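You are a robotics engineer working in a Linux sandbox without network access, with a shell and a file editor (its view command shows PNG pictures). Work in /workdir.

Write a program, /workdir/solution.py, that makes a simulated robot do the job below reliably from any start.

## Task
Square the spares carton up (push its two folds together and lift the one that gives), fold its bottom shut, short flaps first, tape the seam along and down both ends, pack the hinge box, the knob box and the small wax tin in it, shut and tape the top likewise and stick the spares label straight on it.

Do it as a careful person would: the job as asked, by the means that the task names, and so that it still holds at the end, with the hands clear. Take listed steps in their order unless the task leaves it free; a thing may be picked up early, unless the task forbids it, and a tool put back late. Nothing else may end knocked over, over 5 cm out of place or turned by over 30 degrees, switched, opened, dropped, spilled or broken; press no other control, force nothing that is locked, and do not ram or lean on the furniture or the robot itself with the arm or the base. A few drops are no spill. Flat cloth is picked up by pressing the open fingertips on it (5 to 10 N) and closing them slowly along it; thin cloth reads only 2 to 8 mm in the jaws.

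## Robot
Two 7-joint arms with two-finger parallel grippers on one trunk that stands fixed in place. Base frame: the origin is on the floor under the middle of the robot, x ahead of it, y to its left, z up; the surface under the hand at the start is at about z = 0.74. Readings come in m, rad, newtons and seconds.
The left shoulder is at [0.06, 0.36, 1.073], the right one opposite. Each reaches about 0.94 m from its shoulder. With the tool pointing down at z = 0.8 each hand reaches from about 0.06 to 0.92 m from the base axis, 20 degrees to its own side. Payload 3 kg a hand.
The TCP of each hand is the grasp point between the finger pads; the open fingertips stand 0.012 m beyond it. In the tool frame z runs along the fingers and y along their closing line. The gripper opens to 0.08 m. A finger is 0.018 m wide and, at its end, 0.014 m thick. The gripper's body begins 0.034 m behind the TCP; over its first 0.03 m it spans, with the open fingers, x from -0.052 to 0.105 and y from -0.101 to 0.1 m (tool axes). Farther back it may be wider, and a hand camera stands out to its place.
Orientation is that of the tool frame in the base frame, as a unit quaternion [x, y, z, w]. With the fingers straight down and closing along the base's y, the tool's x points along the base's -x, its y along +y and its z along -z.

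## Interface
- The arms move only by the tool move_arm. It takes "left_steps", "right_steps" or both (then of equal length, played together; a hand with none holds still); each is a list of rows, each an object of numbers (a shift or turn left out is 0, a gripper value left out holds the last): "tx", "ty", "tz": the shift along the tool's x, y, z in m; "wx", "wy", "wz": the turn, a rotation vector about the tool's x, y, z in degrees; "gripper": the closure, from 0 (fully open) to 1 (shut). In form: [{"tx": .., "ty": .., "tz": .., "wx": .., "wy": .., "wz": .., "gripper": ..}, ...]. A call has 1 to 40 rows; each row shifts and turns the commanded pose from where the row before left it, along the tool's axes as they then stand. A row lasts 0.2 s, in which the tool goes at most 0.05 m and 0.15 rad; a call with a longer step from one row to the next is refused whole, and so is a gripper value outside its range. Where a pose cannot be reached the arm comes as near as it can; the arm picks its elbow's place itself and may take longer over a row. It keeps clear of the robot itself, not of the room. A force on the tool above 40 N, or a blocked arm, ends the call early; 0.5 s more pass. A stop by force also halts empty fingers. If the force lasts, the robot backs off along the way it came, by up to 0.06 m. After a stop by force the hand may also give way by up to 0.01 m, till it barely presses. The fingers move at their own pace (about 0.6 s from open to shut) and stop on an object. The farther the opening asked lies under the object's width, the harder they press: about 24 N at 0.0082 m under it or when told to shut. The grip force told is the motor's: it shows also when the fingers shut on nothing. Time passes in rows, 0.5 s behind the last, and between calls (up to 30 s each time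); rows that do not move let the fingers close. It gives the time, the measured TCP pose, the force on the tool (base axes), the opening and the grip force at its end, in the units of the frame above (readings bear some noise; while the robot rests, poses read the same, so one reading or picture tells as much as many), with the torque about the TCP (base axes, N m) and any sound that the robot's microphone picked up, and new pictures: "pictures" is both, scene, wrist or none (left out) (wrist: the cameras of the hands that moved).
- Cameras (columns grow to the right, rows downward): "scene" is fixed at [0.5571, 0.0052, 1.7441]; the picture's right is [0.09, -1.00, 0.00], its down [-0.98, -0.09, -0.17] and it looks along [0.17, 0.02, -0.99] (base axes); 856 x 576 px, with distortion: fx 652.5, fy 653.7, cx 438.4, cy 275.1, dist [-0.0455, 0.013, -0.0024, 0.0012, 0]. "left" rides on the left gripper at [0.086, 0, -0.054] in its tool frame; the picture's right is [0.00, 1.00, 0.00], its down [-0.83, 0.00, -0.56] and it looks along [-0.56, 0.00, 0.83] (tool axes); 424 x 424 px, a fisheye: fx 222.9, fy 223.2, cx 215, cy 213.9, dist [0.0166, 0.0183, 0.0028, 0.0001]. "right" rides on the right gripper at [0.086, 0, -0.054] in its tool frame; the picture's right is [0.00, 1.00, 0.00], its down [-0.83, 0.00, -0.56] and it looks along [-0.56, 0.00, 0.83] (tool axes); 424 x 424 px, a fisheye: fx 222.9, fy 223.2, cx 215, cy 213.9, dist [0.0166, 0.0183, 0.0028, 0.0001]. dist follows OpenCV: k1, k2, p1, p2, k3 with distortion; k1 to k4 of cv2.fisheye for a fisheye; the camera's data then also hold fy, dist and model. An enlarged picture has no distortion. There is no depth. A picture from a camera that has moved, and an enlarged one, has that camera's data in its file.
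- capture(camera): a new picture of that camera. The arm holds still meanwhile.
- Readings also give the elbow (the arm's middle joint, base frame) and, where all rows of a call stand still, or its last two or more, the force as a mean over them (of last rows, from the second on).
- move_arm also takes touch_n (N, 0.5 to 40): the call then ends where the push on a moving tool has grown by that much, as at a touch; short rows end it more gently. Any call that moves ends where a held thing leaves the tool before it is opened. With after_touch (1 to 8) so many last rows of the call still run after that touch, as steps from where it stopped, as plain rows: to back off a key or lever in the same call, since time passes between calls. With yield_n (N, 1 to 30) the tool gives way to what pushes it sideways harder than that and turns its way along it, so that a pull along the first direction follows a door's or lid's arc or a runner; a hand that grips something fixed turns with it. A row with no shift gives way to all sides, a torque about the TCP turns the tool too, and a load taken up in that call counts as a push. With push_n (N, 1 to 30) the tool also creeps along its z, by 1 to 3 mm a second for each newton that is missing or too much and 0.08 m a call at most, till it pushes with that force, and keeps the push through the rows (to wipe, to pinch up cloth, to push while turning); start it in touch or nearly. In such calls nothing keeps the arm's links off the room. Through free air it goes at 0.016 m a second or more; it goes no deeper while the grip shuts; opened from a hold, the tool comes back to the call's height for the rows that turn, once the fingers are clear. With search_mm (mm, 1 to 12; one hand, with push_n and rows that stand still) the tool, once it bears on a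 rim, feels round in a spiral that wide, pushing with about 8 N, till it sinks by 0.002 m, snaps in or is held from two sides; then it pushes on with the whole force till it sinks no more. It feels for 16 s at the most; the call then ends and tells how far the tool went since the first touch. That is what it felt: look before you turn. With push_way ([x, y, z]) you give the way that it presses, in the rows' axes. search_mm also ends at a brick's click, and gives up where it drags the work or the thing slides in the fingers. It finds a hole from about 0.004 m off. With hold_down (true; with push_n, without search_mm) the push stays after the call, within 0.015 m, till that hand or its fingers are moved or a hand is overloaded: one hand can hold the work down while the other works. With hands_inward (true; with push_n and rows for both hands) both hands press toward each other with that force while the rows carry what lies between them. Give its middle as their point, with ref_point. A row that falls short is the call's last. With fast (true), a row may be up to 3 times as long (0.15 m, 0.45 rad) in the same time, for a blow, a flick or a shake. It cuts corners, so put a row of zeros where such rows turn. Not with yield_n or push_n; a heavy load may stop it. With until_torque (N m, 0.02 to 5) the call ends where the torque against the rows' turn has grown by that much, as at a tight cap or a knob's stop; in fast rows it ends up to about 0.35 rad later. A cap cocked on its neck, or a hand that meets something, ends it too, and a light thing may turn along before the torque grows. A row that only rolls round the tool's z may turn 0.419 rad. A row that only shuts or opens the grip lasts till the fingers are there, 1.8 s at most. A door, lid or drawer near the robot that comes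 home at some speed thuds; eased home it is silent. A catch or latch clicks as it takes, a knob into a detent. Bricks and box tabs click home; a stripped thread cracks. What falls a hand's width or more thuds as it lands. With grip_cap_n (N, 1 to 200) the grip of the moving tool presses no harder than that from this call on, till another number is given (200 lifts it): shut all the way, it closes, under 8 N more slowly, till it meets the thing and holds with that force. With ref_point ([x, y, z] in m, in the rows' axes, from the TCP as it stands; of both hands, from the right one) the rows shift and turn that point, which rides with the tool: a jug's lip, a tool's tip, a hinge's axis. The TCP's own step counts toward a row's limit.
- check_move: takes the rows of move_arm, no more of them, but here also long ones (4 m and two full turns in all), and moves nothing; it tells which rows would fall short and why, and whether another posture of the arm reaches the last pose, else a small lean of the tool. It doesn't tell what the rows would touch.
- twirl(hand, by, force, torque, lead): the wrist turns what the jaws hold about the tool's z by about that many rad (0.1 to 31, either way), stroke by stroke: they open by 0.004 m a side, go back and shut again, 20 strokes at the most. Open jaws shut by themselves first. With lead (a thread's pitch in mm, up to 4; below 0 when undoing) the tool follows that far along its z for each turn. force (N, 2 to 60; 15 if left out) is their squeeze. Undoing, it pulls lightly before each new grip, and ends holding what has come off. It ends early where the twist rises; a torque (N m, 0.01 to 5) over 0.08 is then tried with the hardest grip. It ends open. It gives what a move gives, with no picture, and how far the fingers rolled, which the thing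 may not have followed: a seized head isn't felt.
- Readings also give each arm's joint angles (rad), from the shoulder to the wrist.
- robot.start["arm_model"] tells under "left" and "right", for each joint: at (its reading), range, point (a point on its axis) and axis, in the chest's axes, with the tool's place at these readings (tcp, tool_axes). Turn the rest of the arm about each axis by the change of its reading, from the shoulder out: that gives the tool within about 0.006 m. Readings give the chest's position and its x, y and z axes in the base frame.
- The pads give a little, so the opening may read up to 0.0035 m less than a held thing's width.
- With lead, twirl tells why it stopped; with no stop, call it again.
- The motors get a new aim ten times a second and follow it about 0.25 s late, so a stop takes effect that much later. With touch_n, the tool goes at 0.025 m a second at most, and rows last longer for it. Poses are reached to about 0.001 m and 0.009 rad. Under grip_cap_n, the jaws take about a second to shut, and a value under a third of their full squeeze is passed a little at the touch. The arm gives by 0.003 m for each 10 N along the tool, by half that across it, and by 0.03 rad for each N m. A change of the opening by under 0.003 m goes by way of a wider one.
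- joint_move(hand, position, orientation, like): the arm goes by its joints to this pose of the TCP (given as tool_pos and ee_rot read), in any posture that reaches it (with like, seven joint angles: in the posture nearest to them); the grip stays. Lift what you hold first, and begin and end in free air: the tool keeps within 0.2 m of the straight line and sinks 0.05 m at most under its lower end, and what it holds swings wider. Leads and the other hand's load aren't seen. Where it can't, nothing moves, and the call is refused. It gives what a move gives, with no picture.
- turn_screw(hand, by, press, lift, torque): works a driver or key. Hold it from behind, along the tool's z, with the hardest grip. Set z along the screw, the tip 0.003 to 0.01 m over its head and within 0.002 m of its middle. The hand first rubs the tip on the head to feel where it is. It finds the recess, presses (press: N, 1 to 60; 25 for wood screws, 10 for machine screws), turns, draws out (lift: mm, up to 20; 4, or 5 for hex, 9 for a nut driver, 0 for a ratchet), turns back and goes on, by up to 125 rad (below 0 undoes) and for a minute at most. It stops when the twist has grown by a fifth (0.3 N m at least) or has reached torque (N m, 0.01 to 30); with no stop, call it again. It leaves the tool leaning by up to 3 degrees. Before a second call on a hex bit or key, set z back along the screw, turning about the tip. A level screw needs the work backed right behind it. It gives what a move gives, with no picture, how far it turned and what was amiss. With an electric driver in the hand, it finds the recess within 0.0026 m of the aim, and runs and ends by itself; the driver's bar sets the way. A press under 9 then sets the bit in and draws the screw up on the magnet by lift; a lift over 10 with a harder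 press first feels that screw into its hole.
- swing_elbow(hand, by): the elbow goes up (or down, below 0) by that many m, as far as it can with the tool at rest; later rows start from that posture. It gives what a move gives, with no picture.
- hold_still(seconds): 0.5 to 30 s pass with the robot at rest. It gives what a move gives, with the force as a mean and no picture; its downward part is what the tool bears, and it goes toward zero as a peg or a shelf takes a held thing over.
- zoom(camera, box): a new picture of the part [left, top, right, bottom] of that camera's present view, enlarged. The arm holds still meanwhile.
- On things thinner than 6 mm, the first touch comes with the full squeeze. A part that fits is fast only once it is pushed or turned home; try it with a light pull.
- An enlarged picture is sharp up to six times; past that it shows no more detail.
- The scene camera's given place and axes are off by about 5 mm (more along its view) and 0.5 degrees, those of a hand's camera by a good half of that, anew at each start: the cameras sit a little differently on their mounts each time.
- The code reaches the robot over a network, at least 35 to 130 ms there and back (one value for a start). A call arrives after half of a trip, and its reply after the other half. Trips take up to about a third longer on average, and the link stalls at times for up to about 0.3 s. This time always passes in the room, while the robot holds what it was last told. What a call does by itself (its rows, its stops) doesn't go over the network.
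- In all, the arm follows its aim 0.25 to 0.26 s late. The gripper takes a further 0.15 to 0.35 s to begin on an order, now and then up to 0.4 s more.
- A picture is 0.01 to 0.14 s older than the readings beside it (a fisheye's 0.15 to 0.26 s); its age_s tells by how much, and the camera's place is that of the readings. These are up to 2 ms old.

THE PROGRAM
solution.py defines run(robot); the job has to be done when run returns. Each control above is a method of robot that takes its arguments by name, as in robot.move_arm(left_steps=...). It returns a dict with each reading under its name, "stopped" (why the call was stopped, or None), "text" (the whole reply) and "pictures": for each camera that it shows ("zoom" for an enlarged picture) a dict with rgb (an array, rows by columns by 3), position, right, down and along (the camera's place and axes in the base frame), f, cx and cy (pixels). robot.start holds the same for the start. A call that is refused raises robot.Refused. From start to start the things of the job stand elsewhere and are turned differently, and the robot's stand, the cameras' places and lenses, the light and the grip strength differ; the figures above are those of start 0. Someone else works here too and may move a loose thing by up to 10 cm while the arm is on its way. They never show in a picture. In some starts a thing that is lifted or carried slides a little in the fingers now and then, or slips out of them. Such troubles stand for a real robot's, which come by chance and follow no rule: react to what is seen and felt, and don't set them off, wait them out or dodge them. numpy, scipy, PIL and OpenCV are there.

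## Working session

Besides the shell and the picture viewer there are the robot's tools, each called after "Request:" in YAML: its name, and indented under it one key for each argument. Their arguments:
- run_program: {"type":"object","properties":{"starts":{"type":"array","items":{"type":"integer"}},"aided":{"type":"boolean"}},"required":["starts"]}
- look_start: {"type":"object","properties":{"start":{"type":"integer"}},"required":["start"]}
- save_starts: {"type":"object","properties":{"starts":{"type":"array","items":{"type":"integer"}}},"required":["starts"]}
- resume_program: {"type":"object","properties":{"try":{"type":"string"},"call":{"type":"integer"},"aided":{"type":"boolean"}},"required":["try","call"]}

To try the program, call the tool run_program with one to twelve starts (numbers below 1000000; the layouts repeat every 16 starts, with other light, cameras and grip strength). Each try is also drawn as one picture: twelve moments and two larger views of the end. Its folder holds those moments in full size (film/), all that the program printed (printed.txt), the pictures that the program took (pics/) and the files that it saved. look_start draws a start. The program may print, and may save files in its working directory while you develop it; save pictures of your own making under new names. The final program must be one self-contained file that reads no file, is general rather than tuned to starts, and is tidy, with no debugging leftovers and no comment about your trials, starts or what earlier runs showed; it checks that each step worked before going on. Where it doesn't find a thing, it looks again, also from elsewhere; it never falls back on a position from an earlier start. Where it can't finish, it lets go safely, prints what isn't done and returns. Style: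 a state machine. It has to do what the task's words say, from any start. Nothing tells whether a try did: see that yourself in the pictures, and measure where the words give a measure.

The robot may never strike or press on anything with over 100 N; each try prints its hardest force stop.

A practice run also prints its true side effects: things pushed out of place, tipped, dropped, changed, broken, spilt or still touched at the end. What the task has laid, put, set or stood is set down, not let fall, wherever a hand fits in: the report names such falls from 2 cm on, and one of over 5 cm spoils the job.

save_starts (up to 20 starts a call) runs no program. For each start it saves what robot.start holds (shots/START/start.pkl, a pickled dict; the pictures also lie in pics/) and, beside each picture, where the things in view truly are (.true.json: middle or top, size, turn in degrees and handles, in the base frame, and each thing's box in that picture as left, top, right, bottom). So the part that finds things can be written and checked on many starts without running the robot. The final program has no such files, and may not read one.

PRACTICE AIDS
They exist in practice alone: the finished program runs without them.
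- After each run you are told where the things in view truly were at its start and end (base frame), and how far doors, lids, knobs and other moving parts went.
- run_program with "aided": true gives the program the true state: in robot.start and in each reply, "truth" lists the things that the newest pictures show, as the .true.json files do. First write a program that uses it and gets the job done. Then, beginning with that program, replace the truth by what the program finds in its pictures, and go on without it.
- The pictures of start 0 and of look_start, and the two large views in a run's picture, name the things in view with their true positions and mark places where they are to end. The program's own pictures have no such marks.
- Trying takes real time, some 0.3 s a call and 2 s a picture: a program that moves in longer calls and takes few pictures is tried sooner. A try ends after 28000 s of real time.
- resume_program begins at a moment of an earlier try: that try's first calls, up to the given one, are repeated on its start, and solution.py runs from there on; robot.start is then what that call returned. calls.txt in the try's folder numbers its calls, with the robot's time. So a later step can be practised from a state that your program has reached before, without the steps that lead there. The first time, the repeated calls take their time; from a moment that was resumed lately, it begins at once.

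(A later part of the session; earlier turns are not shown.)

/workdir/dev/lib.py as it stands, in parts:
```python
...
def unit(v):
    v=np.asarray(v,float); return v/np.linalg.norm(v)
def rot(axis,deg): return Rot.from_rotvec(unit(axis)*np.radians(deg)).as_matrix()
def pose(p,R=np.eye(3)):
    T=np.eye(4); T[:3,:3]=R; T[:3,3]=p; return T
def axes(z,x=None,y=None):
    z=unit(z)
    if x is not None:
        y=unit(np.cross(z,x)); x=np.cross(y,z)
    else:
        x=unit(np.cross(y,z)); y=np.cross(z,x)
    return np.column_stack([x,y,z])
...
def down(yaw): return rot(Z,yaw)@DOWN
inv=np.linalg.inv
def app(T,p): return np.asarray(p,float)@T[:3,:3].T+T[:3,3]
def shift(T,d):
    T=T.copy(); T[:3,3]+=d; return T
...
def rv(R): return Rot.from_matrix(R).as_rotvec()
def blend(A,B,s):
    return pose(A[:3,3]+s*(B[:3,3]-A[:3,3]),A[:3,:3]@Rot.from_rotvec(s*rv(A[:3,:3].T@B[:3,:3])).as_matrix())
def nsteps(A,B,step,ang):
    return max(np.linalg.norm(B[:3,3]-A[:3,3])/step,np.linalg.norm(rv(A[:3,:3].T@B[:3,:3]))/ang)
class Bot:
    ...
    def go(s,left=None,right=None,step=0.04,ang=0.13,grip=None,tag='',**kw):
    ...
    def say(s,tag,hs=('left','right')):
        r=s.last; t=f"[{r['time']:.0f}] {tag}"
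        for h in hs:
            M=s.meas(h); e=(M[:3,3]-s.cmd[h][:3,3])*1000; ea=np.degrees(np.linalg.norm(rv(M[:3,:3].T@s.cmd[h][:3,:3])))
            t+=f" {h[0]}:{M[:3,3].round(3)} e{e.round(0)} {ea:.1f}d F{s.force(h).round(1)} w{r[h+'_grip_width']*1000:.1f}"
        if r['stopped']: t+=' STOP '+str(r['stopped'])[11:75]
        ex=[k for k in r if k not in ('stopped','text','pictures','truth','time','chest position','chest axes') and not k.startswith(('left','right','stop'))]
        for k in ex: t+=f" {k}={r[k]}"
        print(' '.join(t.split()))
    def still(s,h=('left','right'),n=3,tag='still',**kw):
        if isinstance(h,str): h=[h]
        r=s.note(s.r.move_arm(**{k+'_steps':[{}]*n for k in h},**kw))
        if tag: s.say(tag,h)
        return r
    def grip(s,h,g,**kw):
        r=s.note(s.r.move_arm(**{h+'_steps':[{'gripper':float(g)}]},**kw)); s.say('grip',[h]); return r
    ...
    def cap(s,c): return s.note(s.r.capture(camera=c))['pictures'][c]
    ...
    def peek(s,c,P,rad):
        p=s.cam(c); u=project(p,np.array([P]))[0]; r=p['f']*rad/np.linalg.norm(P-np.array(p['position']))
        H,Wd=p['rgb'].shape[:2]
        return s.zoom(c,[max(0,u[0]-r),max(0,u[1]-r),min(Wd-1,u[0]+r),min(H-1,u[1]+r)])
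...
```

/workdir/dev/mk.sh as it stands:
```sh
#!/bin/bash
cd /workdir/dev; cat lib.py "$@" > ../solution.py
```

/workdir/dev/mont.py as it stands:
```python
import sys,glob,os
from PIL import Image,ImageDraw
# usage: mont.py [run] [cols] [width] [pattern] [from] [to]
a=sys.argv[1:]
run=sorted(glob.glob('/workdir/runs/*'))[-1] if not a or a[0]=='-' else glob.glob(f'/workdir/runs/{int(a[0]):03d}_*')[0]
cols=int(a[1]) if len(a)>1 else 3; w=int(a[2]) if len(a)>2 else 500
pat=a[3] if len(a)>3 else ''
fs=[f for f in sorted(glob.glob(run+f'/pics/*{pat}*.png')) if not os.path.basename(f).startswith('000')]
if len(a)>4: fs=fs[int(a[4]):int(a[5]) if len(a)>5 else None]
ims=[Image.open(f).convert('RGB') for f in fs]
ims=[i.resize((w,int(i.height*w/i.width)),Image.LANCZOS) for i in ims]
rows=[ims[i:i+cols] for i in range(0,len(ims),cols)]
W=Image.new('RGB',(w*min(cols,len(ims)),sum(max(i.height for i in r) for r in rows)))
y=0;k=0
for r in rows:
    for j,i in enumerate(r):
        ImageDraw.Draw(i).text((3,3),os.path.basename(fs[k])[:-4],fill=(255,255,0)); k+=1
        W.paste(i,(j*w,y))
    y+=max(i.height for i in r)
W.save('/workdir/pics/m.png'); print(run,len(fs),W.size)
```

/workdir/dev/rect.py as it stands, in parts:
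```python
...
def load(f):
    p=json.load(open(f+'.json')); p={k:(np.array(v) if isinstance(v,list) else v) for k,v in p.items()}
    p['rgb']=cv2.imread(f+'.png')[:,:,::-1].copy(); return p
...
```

```bash
cd /workdir/dev
cat > kin.py <<'E'
import pickle,numpy as np
from lib import *
_st=pickle.load(open('/workdir/shots/0/start.pkl','rb'))
def K(a): return np.array([[0,-a[2],a[1]],[a[2],0,-a[0]],[-a[1],a[0],0]])
class Kin:
    def __init__(s,h,st=_st):
        m=st['arm_model'][h]; s.at=np.array(m['at']); s.lo,s.hi=np.array(m['range']).T
        s.P=np.array(m['point'])+st['chest position']; s.A=np.array([unit(a) for a in m['axis']])
        s.T=pose(np.array(m['tcp'])+st['chest position'],Rot.from_matrix(np.array(m['tool_axes']).T).as_matrix())
        s.K=[K(a) for a in s.A]; s.K2=[k@k for k in s.K]
    def fk(s,q):
        R=np.eye(3); t=np.zeros(3); P=[];A=[]
        for i in range(7):
            P.append(R@s.P[i]+t); A.append(R@s.A[i]); d=q[i]-s.at[i]
            Ri=np.eye(3)+np.sin(d)*s.K[i]+(1-np.cos(d))*s.K2[i]
            t=t+R@(s.P[i]-Ri@s.P[i]); R=R@Ri
        return pose(t,R)@s.T,np.array(P),np.array(A)
    def ik(s,T,q,it=60,null=.25):
        q=np.array(q,float); mid=(s.lo+s.hi)/2; half=(s.hi-s.lo)/2
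        for i in range(it):
            F,P,A=s.fk(q); e=np.r_[T[:3,3]-F[:3,3],.3*rv(T[:3,:3]@F[:3,:3].T)]
            J=np.vstack([np.cross(A,F[:3,3]-P).T,.3*A.T]); Ji=J.T@inv(J@J.T+1e-4*np.eye(6))
            g=-((q-mid)/half)**5*null*(i<it-6)
            dq=Ji@e+(np.eye(7)-Ji@J)@g; dq*=min(1,.3/(np.abs(dq).max()+1e-9)); q=np.clip(q+dq,s.lo,s.hi)
        return q,np.linalg.norm(e)
    def margin(s,q): return np.minimum(q-s.lo,s.hi-q)
    def path(s,Ts,q=None,show=True,names=None):
        q=s.at if q is None else q; prev=s.fk(q)[0]; worst=9; err=0
        for k,T in enumerate(Ts):
            n=int(nsteps(prev,T,.05,.2))+1; em=0
            for j in range(n): q,e=s.ik(blend(prev,T,(j+1)/n),q,14); em=max(em,e)
            q,e=s.ik(T,q,25); prev=T; m=s.margin(q); worst=min(worst,m.min()); err=max(err,e)
            if show: print(names[k] if names else k,T[:3,3].round(2),'q',q.round(2),'m%.2f j%d e%.3f/%.3f'%(m.min(),m.argmin()+1,e,em),'elbow',s.fk(q)[1][3].round(2))
        return q,worst,err
E
cat > k1.py <<'E'
from kin import *
k=Kin('right')
G0=pose([.635,-.466,.769],rot(Z,82))
for name,sx in (('cam toward roll',1),('cam away',-1)):
  for beta in (0,40):
    H=pose([-.04,-.0135,0],rot(Y,-beta)@axes(-Z,x=sx*X))
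    for trav in (180,135):
        s=rot(Z,trav)@X
        def gun(P,al):
            a=np.radians(al); u=-s*np.cos(a)-Z*np.sin(a); v=Z*np.cos(a)-s*np.sin(a)
            R=np.column_stack([u,v,np.cross(u,v)]); return pose(P-R@[.141,-.05,0],R)
        c=np.array([.67,.05,0])
        print(name,beta,trav)
        Ts=[G0@H,shift(G0@H,[0,0,.2])]+[gun(c+s*d+Z*z,al)@H for d,z,al in ((-.125,.79,90),(-.12,.93,90),(.12,.93,45),(.125,.79,45),(.14,.79,90))]
        k.path(Ts)
E
python3 k1.py | cut -c1-130
```

```text
cam toward roll 0 180
0 [ 0.64 -0.51  0.77] q [ 0.27  0.75 -0.5   1.96  0.62  0.6   1.06] m0.98 j2 e0.000/0.000 elbow [ 0.33 -0.33  1.26]
1 [ 0.64 -0.51  0.97] q [ 0.75  0.54 -1.1   1.96  0.58  1.    1.09] m0.99 j7 e0.000/0.000 elbow [ 0.25 -0.28  1.32]
2 [0.83 0.05 0.97] q [0.25 1.37 0.11 0.55 1.56 1.28 2.08] m0.00 j7 e0.684/0.654 elbow [ 0.37 -0.27  1.06]
3 [0.83 0.05 1.11] q [0.25 1.07 0.11 0.75 1.56 1.26 2.08] m0.00 j7 e0.710/0.707 elbow [ 0.36 -0.27  1.15]
4 [0.45 0.05 1.08] q [-0.36 -0.02  0.9   2.44  2.01  1.24  2.08] m0.00 j7 e0.277/0.631 elbow [ 0.12 -0.31  1.39]
5 [0.44 0.05 0.94] q [-0.76  1.18  1.36  2.35  1.59  0.42  2.08] m0.00 j7 e0.118/0.231 elbow [ 0.33 -0.51  1.18]
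6 [0.57 0.05 0.97] q [-0.46  0.78  1.    2.05  1.56  0.84  2.08] m0.00 j7 e0.464/0.463 elbow [ 0.32 -0.41  1.27]
cam toward roll 0 135
0 [ 0.64 -0.51  0.77] q [ 0.27  0.75 -0.5   1.96  0.62  0.6   1.06] m0.98 j2 e0.000/0.000 elbow [ 0.33 -0.33  1.26]
1 [ 0.64 -0.51  0.97] q [ 0.75  0.54 -1.1   1.96  0.58  1.    1.09] m0.99 j7 e0.000/0.000 elbow [ 0.25 -0.28  1.32]
2 [ 0.78 -0.06  0.97] q [-0.53  1.54  1.17  1.66 -0.84 -0.52 -0.67] m0.06 j6 e0.000/0.133 elbow [ 0.37 -0.46  1.05]
3 [ 0.78 -0.06  1.11] q [-0.59  1.25  1.3   1.8  -0.47 -0.47 -0.78] m0.11 j6 e0.000/0.000 elbow [ 0.36 -0.46  1.15]
4 [0.51 0.21 1.08] q [ 0.56  0.61  0.49  2.09  0.19 -0.58 -1.15] m0.00 j6 e0.211/0.224 elbow [ 0.24 -0.2   1.29]
5 [0.51 0.21 0.94] q [ 1.19  0.88 -0.24  2.06  0.24 -0.58 -0.66] m0.00 j6 e0.276/0.295 elbow [ 0.19 -0.09  1.21]
6 [0.6  0.12 0.97] q [ 0.49  0.8   0.24  2.11 -0.12 -0.58 -0.14] m0.00 j6 e0.273/0.285 elbow [ 0.3  -0.21  1.24]
cam toward roll 40 180
0 [ 0.64 -0.51  0.77] q [-0.24  0.78 -0.19  1.77  0.96  1.08  0.64] m0.95 j2 e0.000/0.000 elbow [ 0.33 -0.44  1.24]
1 [ 0.64 -0.51  0.97] q [-0.14  0.41 -0.34  1.83  0.82  1.31  0.86] m1.21 j4 e0.000/0.000 elbow [ 0.25 -0.41  1.33]
2 [0.83 0.05 0.97] q [ 0.53  1.32 -0.71  0.49  1.56  1.32  2.08] m0.00 j7 e0.803/0.789 elbow [ 0.37 -0.25  1.09]
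3 [0.83 0.05 1.11] q [ 0.52  1.15 -0.71  0.48  1.47  1.43  2.08] m0.00 j7 e0.848/0.844 elbow [ 0.36 -0.25  1.15]
4 [0.45 0.05 1.08] q [ 2.13 -0.33 -1.29  2.21  2.86  0.05  2.08] m0.00 j5 e0.019/0.750 elbow [ 0.17 -0.39  1.38]
5 [0.44 0.05 0.94] q [ 2.68 -0.42 -1.92  2.34  2.86  0.38  1.92] m0.00 j5 e0.025/0.024 elbow [ 0.23 -0.36  1.35]
6 [0.57 0.05 0.97] q [ 2.86 -1.09 -1.97  1.36  2.86 -0.58  2.08] m0.00 j1 e0.065/0.065 elbow [ 0.36 -0.37  1.19]
cam toward roll 40 135
0 [ 0.64 -0.51  0.77] q [-0.24  0.78 -0.19  1.77  0.96  1.08  0.64] m0.95 j2 e0.000/0.000 elbow [ 0.33 -0.44  1.24]
1 [ 0.64 -0.51  0.97] q [-0.14  0.41 -0.34  1.83  0.82  1.31  0.86] m1.21 j4 e0.000/0.000 elbow [ 0.25 -0.41  1.33]
2 [ 0.78 -0.06  0.97] q [ 0.21  0.64  0.27  1.64  1.18  0.18 -1.53] m0.76 j6 e0.000/0.000 elbow [ 0.3  -0.29  1.28]
3 [ 0.78 -0.06  1.11] q [ 0.38  0.42  0.03  1.65  0.89  0.37 -1.12] m0.94 j6 e0.000/0.000 elbow [ 0.25 -0.28  1.33]
4 [0.51 0.21 1.08] q [ 2.11  0.99 -1.34  1.96  0.44  0.09 -0.25] m0.67 j6 e0.000/0.000 elbow [-0.01 -0.08  1.23]
5 [0.51 0.21 0.94] q [ 2.    1.19 -1.15  1.96  0.44 -0.07 -0.05] m0.51 j6 e0.000/0.000 elbow [-0.   -0.05  1.16]
6 [0.6  0.12 0.97] q [ 0.61  0.51  0.11  2.05 -0.1  -0.28  0.  ] m0.30 j6 e0.000/0.000 elbow [ 0.24 -0.22  1.31]
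cam away 0 180
0 [ 0.64 -0.51  0.77] q [-0.27  0.65  0.03  1.99 -0.03  0.5  -1.66] m1.05 j4 e0.000/0.000 elbow [ 0.31 -0.43  1.27]
1 [ 0.64 -0.51  0.97] q [-0.29  0.27  0.05  1.99 -0.02  0.89 -1.67] m1.05 j4 e0.000/0.000 elbow [ 0.22 -0.4   1.36]
2 [0.83 0.05 0.97] q [0.09 1.53 0.92 0.45 0.72 1.13 1.32] m0.19 j2 e0.001/0.043 elbow [ 0.37 -0.27  1.03]
3 [0.83 0.05 1.11] q [0.07 1.15 0.59 0.74 1.13 1.12 1.34] m0.58 j2 e0.000/0.000 elbow [ 0.37 -0.29  1.14]
4 [0.45 0.05 1.08] q [-0.61 -0.04  1.15  2.44  2.01  1.25 -0.13] m0.59 j4 e0.000/0.000 elbow [ 0.12 -0.31  1.39]
5 [0.44 0.05 0.94] q [-0.52  0.66  1.07  2.37  1.82  0.91 -0.59] m0.66 j4 e0.000/0.000 elbow [ 0.29 -0.41  1.3 ]
6 [0.57 0.05 0.97] q [-0.48  0.81  1.03  2.05  1.54  0.82  0.48] m0.92 j2 e0.000/0.000 elbow [ 0.32 -0.42  1.26]
cam away 0 135
0 [ 0.64 -0.51  0.77] q [-0.27  0.65  0.03  1.99 -0.03  0.5  -1.66] m1.05 j4 e0.000/0.000 elbow [ 0.31 -0.43  1.27]
1 [ 0.64 -0.51  0.97] q [-0.29  0.27  0.05  1.99 -0.02  0.89 -1.67] m1.05 j4 e0.000/0.000 elbow [ 0.22 -0.4   1.36]
2 [ 0.78 -0.06  0.97] q [-0.4   1.35  0.92  1.58 -0.93 -0.58 -3.44] m0.00 j6 e0.036/0.192 elbow [ 0.38 -0.42  1.09]
3 [ 0.78 -0.06  1.11] q [-0.4   0.98  0.88  1.68 -0.81 -0.58 -3.22] m0.00 j6 e0.019/0.033 elbow [ 0.35 -0.41  1.21]
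4 [0.51 0.21 1.08] q [ 1.91  1.32 -1.42  2.08  0.04 -0.58 -2.67] m0.00 j6 e0.137/0.194 elbow [ 0.03 -0.04  1.14]
5 [0.51 0.21 0.94] q [ 1.92  1.73 -1.36  1.99  0.34 -0.58 -2.48] m0.00 j2 e0.120/0.140 elbow [ 0.03 -0.04  1.01]
6 [0.6  0.12 0.97] q [ 1.69  1.64 -1.34  2.08  0.22 -0.58 -1.74] m0.00 j6 e0.236/0.241 elbow [ 0.1  -0.04  1.03]
cam away 40 180
0 [ 0.64 -0.51  0.77] q [-0.5   0.77  0.11  1.79  0.75  0.96 -2.41] m0.96 j2 e0.000/0.000 elbow [ 0.31 -0.49  1.24]
1 [ 0.64 -0.51  0.97] q [-0.57  0.4   0.16  1.85  0.66  1.21 -2.19] m1.19 j4 e0.000/0.000 elbow [ 0.23 -0.46  1.33]
2 [0.83 0.05 0.97] q [0.19 1.22 0.47 0.66 0.44 1.05 1.69] m0.38 j7 e0.008/0.012 elbow [ 0.37 -0.26  1.11]
3 [0.83 0.05 1.11] q [0.2  1.2  0.65 0.38 0.19 1.28 1.91] m0.17 j7 e0.022/0.020 elbow [ 0.36 -0.25  1.12]
4 [0.45 0.05 1.08] q [1.02 1.73 0.57 0.1  1.11 2.78 2.08] m0.00 j2 e0.875/0.888 elbow [ 0.18 -0.08  0.95]
5 [0.44 0.05 0.94] q [-0.86  1.73  1.41  2.67  2.86  1.34  2.08] m0.00 j2 e0.519/0.933 elbow [ 0.32 -0.54  1.01]
6 [0.57 0.05 0.97] q [-0.05  1.73  1.98  2.75  2.86  2.3   2.08] m0.00 j2 e0.765/0.770 elbow [ 0.38 -0.3   1.06]
cam away 40 135
0 [ 0.64 -0.51  0.77] q [-0.5   0.77  0.11  1.79  0.75  0.96 -2.41] m0.96 j2 e0.000/0.000 elbow [ 0.31 -0.49  1.24]
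1 [ 0.64 -0.51  0.97] q [-0.57  0.4   0.16  1.85  0.66  1.21 -2.19] m1.19 j4 e0.000/0.000 elbow [ 0.23 -0.46  1.33]
2 [ 0.78 -0.06  0.97] q [-0.54  1.11  1.07  1.62 -1.29  0.24 -2.9 ] m0.61 j2 e0.000/0.000 elbow [ 0.36 -0.45  1.18]
3 [ 0.78 -0.06  1.11] q [-0.65  1.06  1.37  1.62 -1.18  0.5  -2.98] m0.66 j7 e0.000/0.000 elbow [ 0.33 -0.47  1.21]
4 [0.51 0.21 1.08] q [ 0.26  0.43  0.83  1.85 -1.76  0.86 -2.15] m1.10 j5 e0.000/0.000 elbow [ 0.22 -0.25  1.34]
5 [0.51 0.21 0.94] q [ 0.57  0.58  0.48  1.84 -1.95  0.84 -1.86] m0.91 j5 e0.000/0.000 elbow [ 0.24 -0.2   1.3 ]
6 [0.6  0.12 0.97] q [ 0.04  0.65  0.64  1.77 -1.89  0.09 -1.66] m0.67 j6 e0.000/0.000 elbow [ 0.3  -0.3   1.29]
```

```bash
cd /workdir/dev; cat >> lib.py <<'E'
ROLLER=np.array([.141,-.05,0])
def gunpose(P,al,s=-X):
    a=np.radians(al); u=-s*np.cos(a)-Z*np.sin(a); v=Z*np.cos(a)-s*np.sin(a)
    R=np.column_stack([u,v,np.cross(u,v)]); return pose(np.array(P)-R@ROLLER,R)
def eye(P,d,dist,x=Z):
    Rc=axes(d,x=x); R=Rc@rot(Y,34.27); return pose(np.array(P)-unit(d)*dist-R@[.086,0,-.054],R)
E
cat > e4.py <<'E'
def run(robot):
    b=Bot(robot)
    G0=pose([.635,-.466,.769],rot(Z,82)); H=pose([-.036,-.0135,0],axes(-Z,x=-X)); T=G0@H
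    b.go(right=shift(T,[0,0,.06]),grip=.4); b.go(right=[shift(T,[0,0,.005]),T,T],step=.015)
    b.grip('right',1); print(b.last['right_grip_force'],b.last['right_moment']); b.cap('right')
    b.go(right=shift(T,[0,0,.06]),step=.006); b.still('right',5); print(b.last['right_moment']); b.cap('right'); print(b.truth['red tape gun'])
    b.go(right=shift(T,[0,0,.2]),step=.02)
    b.go(right=gunpose([.78,-.12,.83],45)@H,left=eye([.72,-.12,.8],[0,-1,-.5],.33),step=.03,ang=.1); b.still('right',5); print(b.last['right_moment']); b.cap('right'); print(b.truth['red tape gun']); print(gunpose([.78,-.12,.83],45))
    b.cap('left')
E
./mk.sh e4.py
```

```text
(no output)
```

Request:
run_program:
  starts: [3]
  aided: true

```text
start 3: the program ran to its end; ended at 20 s after 12 calls; force stops 0; side effects: sp gun is still touched; picture: runs/007_start3/film.png
truly, at the start (base frame, m): hinge box middle [0.779, 0.282, 0.755], turned 172.0 degrees; spares carton inside top [0.655, 0.0, 0.823], turned -90.0 degrees; knob box middle [0.597, 0.29, 0.758], turned -70.0 degrees; small wax tin middle [0.757, 0.182, 0.757], turned 26.0 degrees; spares label middle [0.815, -0.4, 0.815], turned -90.0 degrees; spares carton back bottom flap middle [0.609, -0.16, 0.751], turned to 0.0 degrees (shut 90.0, open 0.0); spares carton left bottom flap middle [0.613, 0.03, 0.748], turned to 0.0 degrees (shut 90.0, open 0.0); red tape gun middle [0.635, -0.466, 0.769], turned 82.0 degrees; spares carton back wall middle [0.7, -0.16, 0.751], turned to 178.0 degrees (shut 90.0, open 0.0); spares carton front bottom flap middle [0.609, 0.0, 0.742], turned to 0.0 degrees (shut 90.0, open 0.0); spares carton left wall middle [0.7, 0.03, 0.748], turned to 2.0 degrees (shut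 90.0, open 0.0); spares carton back top flap middle [0.791, -0.16, 0.751], turned to 0.0 degrees (shut 90.0, open 0.0); label feeder middle [0.841, -0.4, 0.777], turned -90.0 degrees
truly, at the end (base frame, m): hinge box middle [0.779, 0.282, 0.755], turned 172.0 degrees; spares carton inside top [0.655, 0.0, 0.823], turned -90.0 degrees; knob box middle [0.597, 0.29, 0.758], turned -70.0 degrees; small wax tin middle [0.757, 0.182, 0.757], turned 26.0 degrees; spares label middle [0.815, -0.4, 0.815], turned -90.0 degrees; red tape gun middle [0.719, -0.118, 0.969], turned 0.0 degrees; spares carton left wall middle [0.7, 0.03, 0.748], turned to 2.0 degrees (shut 90.0, open 0.0); spares carton left top flap middle [0.787, 0.03, 0.748], turned to 0.0 degrees (shut 90.0, open 0.0); spares carton left bottom flap middle [0.613, 0.03, 0.748], turned to 0.0 degrees (shut 90.0, open 0.0); spares carton front top flap middle [0.791, 0.0, 0.742], turned to 0.0 degrees (shut 90.0, open 0.0); spares carton front bottom flap middle [0.609, 0.0, 0.742], turned to 0.0 degrees (shut 90.0, open 0.0); spares carton back wall middle [0.7, -0.16, 0.751], turned to 178.0 degrees (shut 90.0, open 0.0); spares carton back bottom flap middle [0.609, -0.16, 0.751], turned to 0.0 degrees (shut 90.0, open 0.0); spares carton back top flap middle [0.791, -0.16, 0.751], turned to 0.0 degrees (shut 90.0, open 0.0); label feeder middle [0.841, -0.4, 0.777], turned -90.0 degrees; carton leaflet middle [1.089, -0.05, 0.873], turned -90.0 degrees
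truly, parts that move: spares carton back bottom flap turns from 90 (shut) to 0 (open) degrees: 0 at the start, 0 to 0 on the way, 0 at the end; spares carton left bottom flap turns from 90 (shut) to 0 (open) degrees: 0 at the start, 0 to 0 on the way, 0 at the end; spares carton back wall turns from 90 (shut) to 0 (open) degrees: 178 at the start, 178 to 178 on the way, 178 at the end; spares carton front bottom flap turns from 90 (shut) to 0 (open) degrees: 0 at the start, 0 to 0 on the way, 0 at the end; spares carton left wall turns from 90 (shut) to 0 (open) degrees: 2 at the start, 2 to 2 on the way, 2 at the end; spares carton back top flap turns from 90 (shut) to 0 (open) degrees: 0 at the start, 0 to 0 on the way, 0 at the end; spares carton left top flap turns from 90 (shut) to 0 (open) degrees: 0 at the start, 0 to 0 on the way, 0 at the end; spares carton front top flap turns from 90 (shut) to 0 (open) degrees: 0 at the start, 0 to 0 on the way, 0 at the end
[3] r:[ 0.644 -0.503 0.831] e[0. 1. 2.] 0.4d F[-0.1 0.5 0.8] w48.2
[5] r:[ 0.643 -0.503 0.771] e[-1. 1. 2.] 0.4d F[ 0.1 -0.4 -0.1] w48.2
[7] grip r:[ 0.643 -0.503 0.771] e[-0. 1. 2.] 0.2d F[-0.4 -0.4 0. ] w21.8
41.4 [-0.28, -0.04, 0.02]
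[9] r:[ 0.644 -0.504 0.829] e[ 1. -0. -0.] 0.4d F[-0.6 0.6 -4.4] w21.8
[11] still r:[ 0.644 -0.504 0.829] e[ 0. -0. -0.] 0.4d F[-0.1 0.4 -3.9] w21.8
[-0.29, -0.02, 0.01]
{'name': 'red tape gun', 'centre': [0.632, -0.466, 0.826], 'size': [0.307, 0.125, 0.058], 'yaw': 82.0, 'tilt': 0, 'foot_top_z': [0.796, 0.856], 'handles': [[0.636, -0.561, 0.826]]}
[13] r:[ 0.644 -0.501 0.969] e[1. 2. 0.] 0.3d F[-1.4 -0.7 -4.4] w21.8
[18] l:[0.722 0.111 0.871] e[2. 1. 1.] 0.4d F[ 0.7 -0.3 -0.3] w80.0 r:[ 0.682 -0.12 0.982] e[1. 0. 1.] 0.8d F[ 0. -0.6 -4.2] w21.8
[20] still r:[ 0.682 -0.12 0.982] e[1. 0. 1.] 0.2d F[ 0.1 -0.4 -4.1] w21.8
[0.0, 0.18, 0.01]
{'name': 'red tape gun', 'centre': [0.719, -0.118, 0.969], 'size': [0.307, 0.125, 0.058], 'yaw': 0.0, 'tilt': 90, 'foot_top_z': [0.816, 1.121], 'handles': [[0.641, -0.118, 1.023]]}
[[ 0.7071  0.7071  0.      0.7157]
 [ 0.      0.     -1.     -0.12  ]
 [-0.7071  0.7071  0.      0.9651]
 [ 0.      0.      0.      1.    ]]
```

```bash
cd /workdir; python3 dev/mont.py - 4 424
```

```text
/workdir/runs/007_start3 4 (1696, 424)
```

View /workdir/pics/m.png

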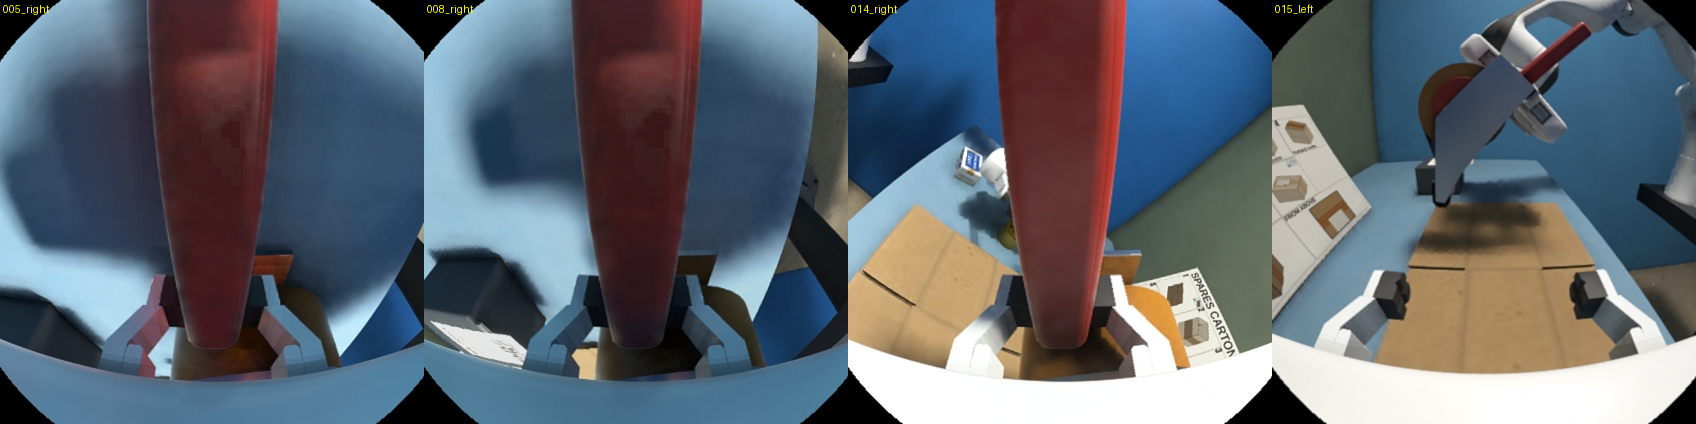

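```bash
cd /workdir/dev; cat > e5.py <<'E'
def run(robot):
    b=Bot(robot)
    H=pose([-.036,-.017,0],axes(-Z,x=-X))
    def G(x,z,al): return gunpose([x,-.12,z],al)@H
    def pk(x=.75,z=.78): b.peek('left',np.array([x,-.12,z]),.09)
    def st(): b.still('right',4); print('   M',b.last['right_moment'])
    b.go(right=G(.79,.775,45),left=eye([.76,-.12,.78],[-.3,-1,-.45],.25),step=.02); st()
    b.go(right=G(.79,.755,45),step=.002,touch_n=3,tag='touch'); st(); pk()
    z=app(b.cmd['right']@inv(H),ROLLER)[2]-.001; print('z',z)
    for x in (.78,.76,.72):
        b.go(right=G(x,z,45),step=.005,tag='drag'); st()
    pk()
    b.go(right=G(.70,z+.02,45),step=.005,tag='up'); st(); pk(.72)
    b.go(right=G(.70,z+.05,45),step=.005,tag='up'); st(); pk(.72)
    for al in (70,95,110):
        b.go(right=G(.70,z+.05,al),ang=.05,tag='tilt'); st(); pk(.72)
E
./mk.sh e5.py
```

```text
(no output)
```

Request:
resume_program:
  try: "007_start3"
  call: 12
  aided: true

```text
start 3: the program ran to its end; ended at 55 s after 27 calls; force stops 0; side effects: sp gun is still touched; sp hinges is still touched; picture: runs/008_start3/film.png
truly, at the start (base frame, m): hinge box middle [0.779, 0.282, 0.755], turned 172.0 degrees; spares carton inside top [0.655, 0.0, 0.823], turned -90.0 degrees; knob box middle [0.597, 0.29, 0.758], turned -70.0 degrees; small wax tin middle [0.757, 0.182, 0.757], turned 26.0 degrees; spares label middle [0.815, -0.4, 0.815], turned -90.0 degrees; spares carton back bottom flap middle [0.609, -0.16, 0.751], turned to 0.0 degrees (shut 90.0, open 0.0); spares carton left bottom flap middle [0.613, 0.03, 0.748], turned to 0.0 degrees (shut 90.0, open 0.0); red tape gun middle [0.635, -0.466, 0.769], turned 82.0 degrees; spares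 carton back wall middle [0.7, -0.16, 0.751], turned to 178.0 degrees (shut 90.0, open 0.0); spares carton front bottom flap middle [0.609, 0.0, 0.742], turned to 0.0 degrees (shut 90.0, open 0.0); spares carton left wall middle [0.7, 0.03, 0.748], turned to 2.0 degrees (shut 90.0, open 0.0); spares carton back top flap middle [0.791, -0.16, 0.751], turned to 0.0 degrees (shut 90.0, open 0.0); label feeder middle [0.841, -0.4, 0.777], turned -90.0 degrees
truly, at the end (base frame, m): spares carton middle [0.7, 0.0, 0.742], turned -90.0 degrees; hinge box middle [0.831, 0.261, 0.755], turned 169.0 degrees; spares carton inside top [0.655, 0.0, 0.823], turned -90.0 degrees; knob box middle [0.597, 0.29, 0.758], turned -70.0 degrees; red tape gun middle [0.797, -0.118, 0.928], turned -180.0 degrees; spares carton left top flap middle [0.787, 0.03, 0.748], turned to 0.0 degrees (shut 90.0, open 0.0); spares carton front top flap middle [0.791, 0.0, 0.742], turned to 0.0 degrees (shut 90.0, open 0.0); spares carton left wall middle [0.7, 0.03, 0.748], turned to 2.0 degrees (shut 90.0, open 0.0); spares carton left bottom flap middle [0.613, 0.03, 0.748], turned to 0.0 degrees (shut 90.0, open 0.0); spares carton front bottom flap middle [0.609, 0.0, 0.742], turned to 0.0 degrees (shut 90.0, open 0.0); spares carton back top flap middle [0.791, -0.16, 0.751], turned to 0.4 degrees (shut 90.0, open 0.0); spares carton back wall middle [0.7, -0.16, 0.751], turned to 178.0 degrees (shut 90.0, open 0.0); spares carton back bottom flap middle [0.609, -0.16, 0.751], turned to 0.0 degrees (shut 90.0, open 0.0); carton leaflet middle [1.089, -0.05, 0.873], turned -90.0 degrees; label feeder middle [0.841, -0.4, 0.777], turned -90.0 degrees
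truly, parts that move: spares carton back bottom flap turns from 90 (shut) to 0 (open) degrees: 0 at the start, 0 to 0 on the way, 0 at the end; spares carton left bottom flap turns from 90 (shut) to 0 (open) degrees: 0 at the start, 0 to 0 on the way, 0 at the end; spares carton back wall turns from 90 (shut) to 0 (open) degrees: 178 at the start, 178 to 178 on the way, 178 at the end; spares carton front bottom flap turns from 90 (shut) to 0 (open) degrees: 0 at the start, 0 to 0 on the way, 0 at the end; spares carton left wall turns from 90 (shut) to 0 (open) degrees: 2 at the start, 2 to 2 on the way, 2 at the end; spares carton back top flap turns from 90 (shut) to 0 (open) degrees: 0 at the start, 0 to 0.5 on the way, 0.4 at the end; spares carton left top flap turns from 90 (shut) to 0 (open) degrees: 0 at the start, 0 to 0 on the way, 0 at the end; spares carton front top flap turns from 90 (shut) to 0 (open) degrees: 0 at the start, 0 to 0 on the way, 0 at the end
 0.913] e[0. 0. 0.] 0.0d F[-1.4 -0.6 -2.3] w22.0 hardest press of base, trunk or arm so far=48 N
   M [-0.01, 0.05, -0.01]
z 0.7640031938425019
[30] drag r:[ 0.678 -0.121 0.913] e[-1. -1. 0.] 0.5d F[0.1 1.3 0. ] w22.0 hardest press of base, trunk or arm so far=48 N
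[31] still r:[ 0.677 -0.121 0.913] e[-1. -1. 0.] 0.5d F[ 0.2 0.7 -0.3] w22.0 hardest press of base, trunk or arm so far=48 N
   M [-0.02, -0.21, 0.01]
[33] drag r:[ 0.658 -0.12 0.914] e[ 0. -0. 1.] 0.3d F[-0.2 -0.4 -0.7] w22.0 hardest press of base, trunk or arm so far=48 N
[34] still r:[ 0.659 -0.12 0.914] e[1. 0. 1.] 0.1d F[-0.1 -0.9 -1.4] w22.0 hardest press of base, trunk or arm so far=48 N
   M [-0.03, 0.01, 0.01]
[36] drag r:[ 0.619 -0.12 0.913] e[1. 0. 1.] 0.5d F[ 0. -0.8 -0.4] w22.0 hardest press of base, trunk or arm so far=48 N
[38] still r:[ 0.619 -0.12 0.913] e[1. 0. 1.] 0.5d F[-0.6 0.7 1.2] w22.0 hardest press of base, trunk or arm so far=48 N
   M [0.02, -0.22, 0.0]
[40] up r:[ 0.599 -0.12 0.933] e[1. 0. 1.] 0.7d F[-0.1 0.3 -3.9] w22.0 hardest press of base, trunk or arm so far=48 N
[41] still r:[ 0.599 -0.12 0.933] e[1. 0. 1.] 0.7d F[ 0.2 0.4 -4.1] w22.0 hardest press of base, trunk or arm so far=48 N
   M [-0.03, 0.24, 0.01]
[43] up r:[ 0.599 -0.12 0.964] e[1. 0. 2.] 0.7d F[ 0.3 -0.4 -3.7] w22.0 the left wrist leant on something, up to 4 N= hardest press of base, trunk or arm so far=48 N
[44] still r:[ 0.599 -0.12 0.964] e[ 1. -0. 1.] 0.7d F[ 0.3 0.3 -3.5] w22.0 hardest press of base, trunk or arm so far=48 N
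   M [-0.02, 0.25, 0.01]
[46] tilt r:[ 0.672 -0.12 0.992] e[ 1. -0. -0.] 0.3d F[ 0.4 0.6 -4.1] w22.0 the left wrist leant on something, up to 5 N= hardest press of base, trunk or arm so far=48 N
[48] still r:[ 0.672 -0.12 0.991] e[ 1. -0. -0.] 0.3d F[-0.8 -1. -4.9] w22.0 hardest press of base, trunk or arm so far=48 N
   M [-0.01, 0.14, -0.01]
[50] tilt r:[ 0.749 -0.119 0.987] e[ 1. 1. -0.] 0.4d F[-0.4 -0.4 -3.7] w22.0 the left wrist leant on something, up to 4 N= hardest press of base, trunk or arm so far=48 N
[52] still r:[ 0.749 -0.12 0.987] e[ 1. 1. -0.] 0.4d F[ 0.2 0.3 -3.8] w22.0 hardest press of base, trunk or arm so far=48 N
   M [-0.01, 0.04, 0.01]
[53] tilt r:[ 0.793 -0.12 0.968] e[ 2. -0. -1.] 0.5d F[ 0.1 0.4 -3.1] w22.0 the left wrist leant on something, up to 5 N= hardest press of base, trunk or arm so far=48 N
[55] still r:[ 0.793 -0.12 0.968] e[ 2. -0. -1.] 0.4d F[ 0.3 -0.8 -4. ] w22.0 hardest press of base, trunk or arm so far=48 N
   M [-0.06, -0.02, -0.01]
```

```bash
cd /workdir; python3 dev/mont.py - 4 424;  head -c 1300 $(ls -d runs/* | tail -1)/printed.txt
```

```text
/workdir/runs/008_start3 8 (1696, 848)
[22] l:[0.778 0.069 0.847] e[-28. 36. 43.] 6.8d F[ 0.4 -0.2 0.8] w80.0 r:[ 0.684 -0.12 0.946] e[-4. 0. 22.] 0.1d F[-0.3 -0.1 -4.4] w22.0 STOP row 5 (left hand): the arm was blocked (hand on something outsid the left wrist leant on something, up to 53 N= hardest press of base, trunk or arm so far=48 N
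[23] still r:[ 0.685 -0.12 0.945] e[ 0. -0. -0.] 0.0d F[-0.5 -0.8 -4. ] w22.0 the left wrist leant on something, up to 6 N= hardest press of base, trunk or arm so far=48 N
   M [0.0, 0.24, 0.0]
[28] touch r:[ 0.689 -0.121 0.913] e[ 0. -1. 9.] 0.4d F[-0.9 0.6 -2.2] w22.0 STOP row 19 (right hand): the force on the tool changed by as much as the left wrist leant on something, up to 7 N= hardest press of base, trunk or arm so far=48 N
[29] still r:[ 0.689 -0.121 0.913] e[0. 0. 0.] 0.0d F[-1.4 -0.6 -2.3] w22.0 hardest press of base, trunk or arm so far=48 N
   M [-0.01, 0.05, -0.01]
z 0.7640031938425019
[30] drag r:[ 0.678 -0.121 0.913] e[-1. -1. 0.] 0.5d F[0.1 1.3 0. ] w22.0 hardest press of base, trunk or arm so far=48 N
[31] still r:[ 0.677 -0.121 0.913] e[-1. -1. 0.] 0.5d F[ 0.2 0.7 -0.3] w22.0 hardest press of base, trunk or arm so far=48 N
   M [-0.02, -0.21, 0.01]
[33] drag r:[ 0.658 -0.12 0.914] e[ 0. -0. 1.] 0.3d F[-0.2 -0.4 -0.7] w22.0 hardest press of base, trunk or arm so far=
```

View /workdir/pics/m.png

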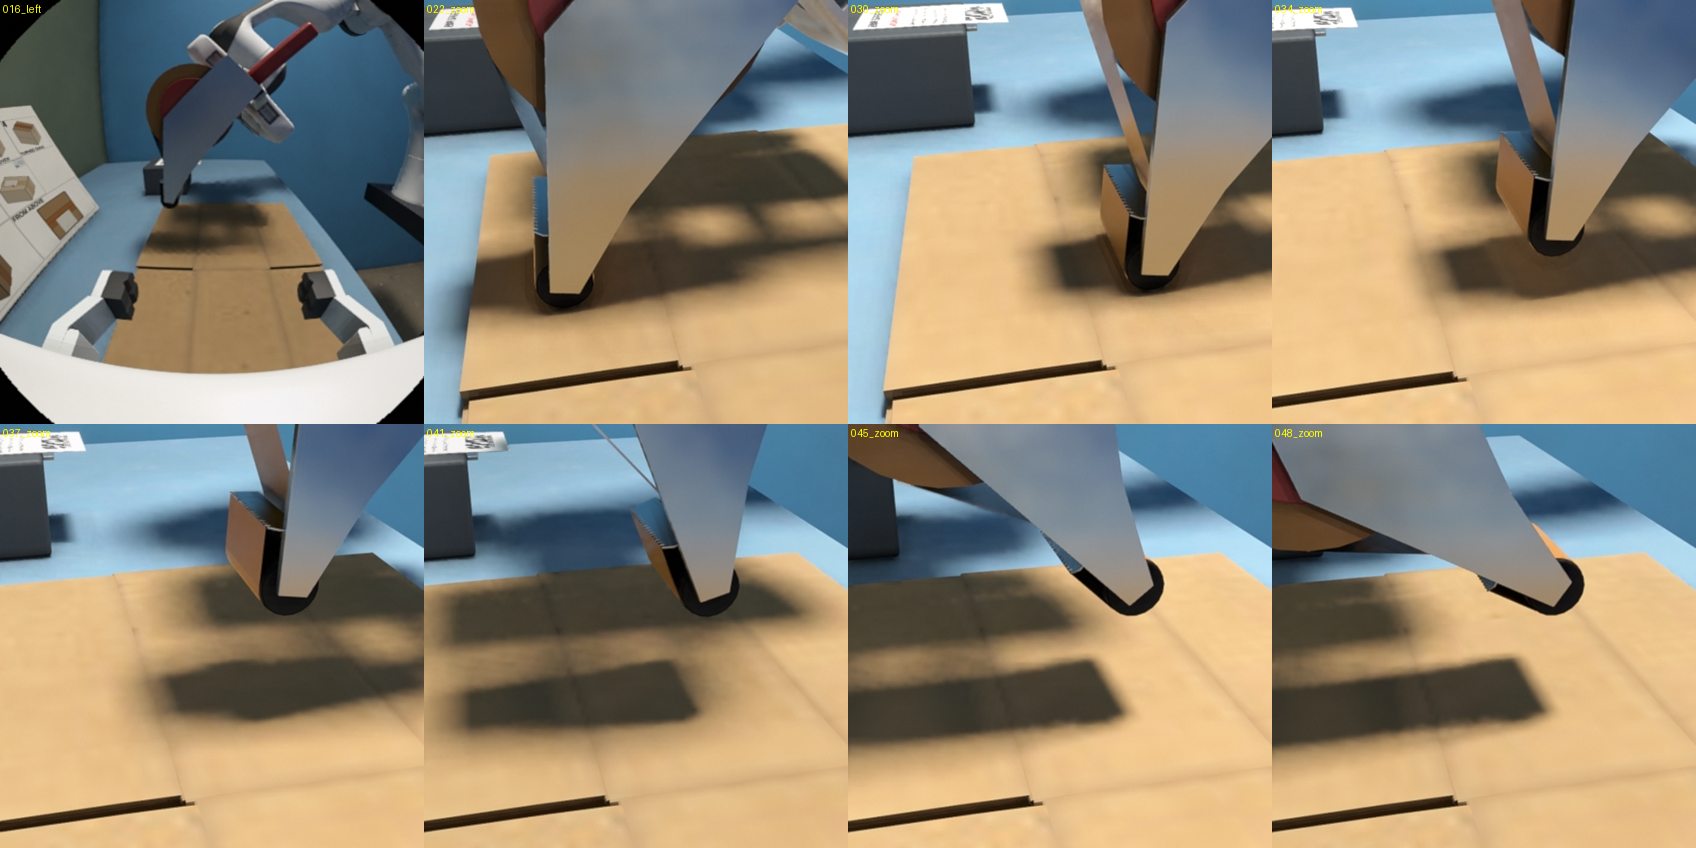

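```bash
cd /workdir/dev; sed -i "s/not k.startswith(('left','right','stop'))/not k.startswith(('left','right','stop','hardest'))/" lib.py; cat > e5.py <<'E'
def run(robot):
    b=Bot(robot)
    H=pose([-.036,-.017,0],axes(-Z,x=-X))
    def G(x,z,al): return gunpose([x,-.12,z],al)@H
    def pk(x=.75,z=.78): b.peek('left',np.array([x,-.12,z]),.09)
    def st(): b.still('right',4); print('   M',b.last['right_moment'])
    b.go(left=eye([.74,-.12,.8],[-.2,-1,-.8],.33),step=.02)
    for al,dz in ((90,.007),(120,.005),(20,.004),(60,.007)):
        print('AL',al)
        b.verbose=False
        b.go(right=[G(.74,.80,al),G(.74,.77,al)],step=.02)
        b.verbose=True
        b.go(right=G(.74,.755,al),step=.002,touch_n=2,tag='touch')
        z=app(b.cmd['right']@inv(H),ROLLER)[2]-dz; print('z',z)
        b.go(right=G(.74,z,al),step=.002); b.still('right',8)
        b.go(right=G(.69,z,al),step=.005,tag='drag')
        b.go(right=G(.68,.79,al),step=.005,tag='up'); pk(.70)
E
./mk.sh e5.py
```

```text
(no output)
```

Request:
resume_program:
  try: "007_start3"
  call: 12

```text
start 3: the program ran to its end; ended at 75 s after 29 calls; force stops 0; side effects: sp gun is still touched; picture: runs/009_start3/film.png
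truly, at the start (base frame, m): hinge box middle [0.779, 0.282, 0.755], turned 172.0 degrees; spares carton inside top [0.655, 0.0, 0.823], turned -90.0 degrees; knob box middle [0.597, 0.29, 0.758], turned -70.0 degrees; small wax tin middle [0.757, 0.182, 0.757], turned 26.0 degrees; spares label middle [0.815, -0.4, 0.815], turned -90.0 degrees; spares carton back bottom flap middle [0.609, -0.16, 0.751], turned to 0.0 degrees (shut 90.0, open 0.0); spares carton left bottom flap middle [0.613, 0.03, 0.748], turned to 0.0 degrees (shut 90.0, open 0.0); red tape gun middle [0.635, -0.466, 0.769], turned 82.0 degrees; spares carton back wall middle [0.7, -0.16, 0.751], turned to 178.0 degrees (shut 90.0, open 0.0); spares carton front bottom flap middle [0.609, 0.0, 0.742], turned to 0.0 degrees (shut 90.0, open 0.0); spares carton left wall middle [0.7, 0.03, 0.748], turned to 2.0 degrees (shut 90.0, open 0.0); spares carton back top flap middle [0.791, -0.16, 0.751], turned to 0.0 degrees (shut 90.0, open 0.0); label feeder middle [0.841, -0.4, 0.777], turned -90.0 degrees
truly, at the end (base frame, m): spares carton middle [0.7, 0.0, 0.742], turned -90.0 degrees; hinge box middle [0.779, 0.282, 0.755], turned 172.0 degrees; spares carton inside top [0.655, 0.0, 0.823], turned -90.0 degrees; knob box middle [0.597, 0.29, 0.758], turned -70.0 degrees; small wax tin middle [0.757, 0.182, 0.757], turned 26.0 degrees; spares label middle [0.815, -0.4, 0.815], turned -90.0 degrees; red tape gun middle [0.649, -0.119, 0.968], turned 1.0 degrees; spares carton left top flap middle [0.787, 0.03, 0.748], turned to 0.0 degrees (shut 90.0, open 0.0); spares carton front top flap middle [0.791, 0.0, 0.742], turned to 0.1 degrees (shut 90.0, open 0.0); spares carton left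 wall middle [0.7, 0.03, 0.748], turned to 2.0 degrees (shut 90.0, open 0.0); spares carton back bottom flap middle [0.609, -0.16, 0.751], turned to 0.0 degrees (shut 90.0, open 0.0); spares carton left bottom flap middle [0.613, 0.03, 0.748], turned to 0.0 degrees (shut 90.0, open 0.0); spares carton back wall middle [0.7, -0.16, 0.751], turned to 178.0 degrees (shut 90.0, open 0.0); spares carton front bottom flap middle [0.609, 0.0, 0.742], turned to 0.0 degrees (shut 90.0, open 0.0); spares carton back top flap middle [0.791, -0.16, 0.751], turned to 0.0 degrees (shut 90.0, open 0.0); carton leaflet middle [1.089, -0.05, 0.873], turned -90.0 degrees
truly, parts that move: spares carton back bottom flap turns from 90 (shut) to 0 (open) degrees: 0 at the start, 0 to 0 on the way, 0 at the end; spares carton left bottom flap turns from 90 (shut) to 0 (open) degrees: 0 at the start, 0 to 0 on the way, 0 at the end; spares carton back wall turns from 90 (shut) to 0 (open) degrees: 178 at the start, 178 to 178 on the way, 178 at the end; spares carton front bottom flap turns from 90 (shut) to 0 (open) degrees: 0 at the start, 0 to 0 on the way, 0 at the end; spares carton left wall turns from 90 (shut) to 0 (open) degrees: 2 at the start, 2 to 2 on the way, 2 at the end; spares carton back top flap turns from 90 (shut) to 0 (open) degrees: 0 at the start, 0 to 0 on the way, 0 at the end; spares carton left top flap turns from 90 (shut) to 0 (open) degrees: 0 at the start, 0 to 0 on the way, 0 at the end; spares carton front top flap turns from 90 (shut) to 0 (open) degrees: 0 at the start, 0 to 0.1 on the way, 0.1 at the end
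[21] l:[0.782 0.089 0.913] e[ 1. 1. -1.] 0.2d F[-0.1 -0.9 -0.1] w80.0
AL 90
[25] touch r:[ 0.773 -0.119 0.942] e[-0. 1. 10.] 0.5d F[ 0.3 0.1 -3.8] w21.9 STOP row 4 (right hand): the force on the tool changed by as much as
z 0.7583750824983501
[27] r:[ 0.774 -0.121 0.942] e[ 1. -1. 6.] 0.5d F[ 1.4 -1.1 10.4] w21.9
[29] still r:[ 0.774 -0.121 0.942] e[ 1. -1. 6.] 0.5d F[ 1.1 -0.6 9.5] w21.9
[31] drag r:[ 0.723 -0.121 0.942] e[-0. -1. 6.] 0.6d F[ 0.3 -0.1 9.7] w21.9
[33] up r:[ 0.713 -0.121 0.966] e[-0. -1. -1.] 0.3d F[ 0.3 -0.3 -3.4] w21.9
AL 120
[38] touch r:[ 0.851 -0.121 0.922] e[-6. -1. 30.] 0.5d F[-0.3 0.4 -3.6] w21.9
z 0.75
[40] r:[ 0.851 -0.121 0.919] e[-6. -1. 32.] 0.7d F[-0.1 0.1 -3.6] w21.9
[42] still r:[ 0.851 -0.12 0.918] e[-6. -0. 32.] 0.6d F[-0.7 0.1 -3.9] w21.9
[44] drag r:[ 0.804 -0.121 0.916] e[-3. -1. 30.] 0.7d F[ 0.1 -0.1 -3.6] w21.9
[47] up r:[ 0.792 -0.121 0.956] e[-5. -1. 29.] 0.7d F[ 0.7 0.3 -4.2] w21.9
AL 20
[53] touch r:[ 0.58 -0.121 0.874] e[-5. -1. 27.] 0.4d F[-0.6 -0.3 -4.9] w21.9
z 0.7509999999999999
[54] r:[ 0.581 -0.121 0.87 ] e[-4. -1. 27.] 0.3d F[-0.4 0.5 -3.9] w21.9
[56] still r:[ 0.581 -0.121 0.87 ] e[-4. -1. 27.] 0.3d F[-0.5 -0.8 -4.4] w21.9
[59] drag r:[ 0.531 -0.121 0.871] e[-4. -1. 28.] 0.5d F[ 1.3 -0.3 -4. ] w21.9
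[61] up r:[ 0.52 -0.12 0.909] e[-5. -0. 28.] 0.7d F[-0.8 0.1 -4.1] w21.9
AL 60
[66] touch r:[ 0.675 -0.121 0.954] e[-5. -1. 30.] 0.6d F[-0.8 0.8 -5.2] w21.9
z 0.7479999999999999
[67] r:[ 0.675 -0.121 0.946] e[-5. -1. 29.] 0.6d F[ 0.6 0. -4.3] w21.9
[70] still r:[ 0.675 -0.121 0.947] e[-5. -1. 29.] 0.6d F[ 0.1 -0.3 -4.2] w21.9
[72] drag r:[ 0.625 -0.122 0.948] e[-5. -2. 30.] 0.7d F[-0.7 0.2 -4.5] w21.9
[74] up r:[ 0.616 -0.122 0.99 ] e[-4. -2. 30.] 0.7d F[ 0.1 -0.6 -4.1] w21.9
```

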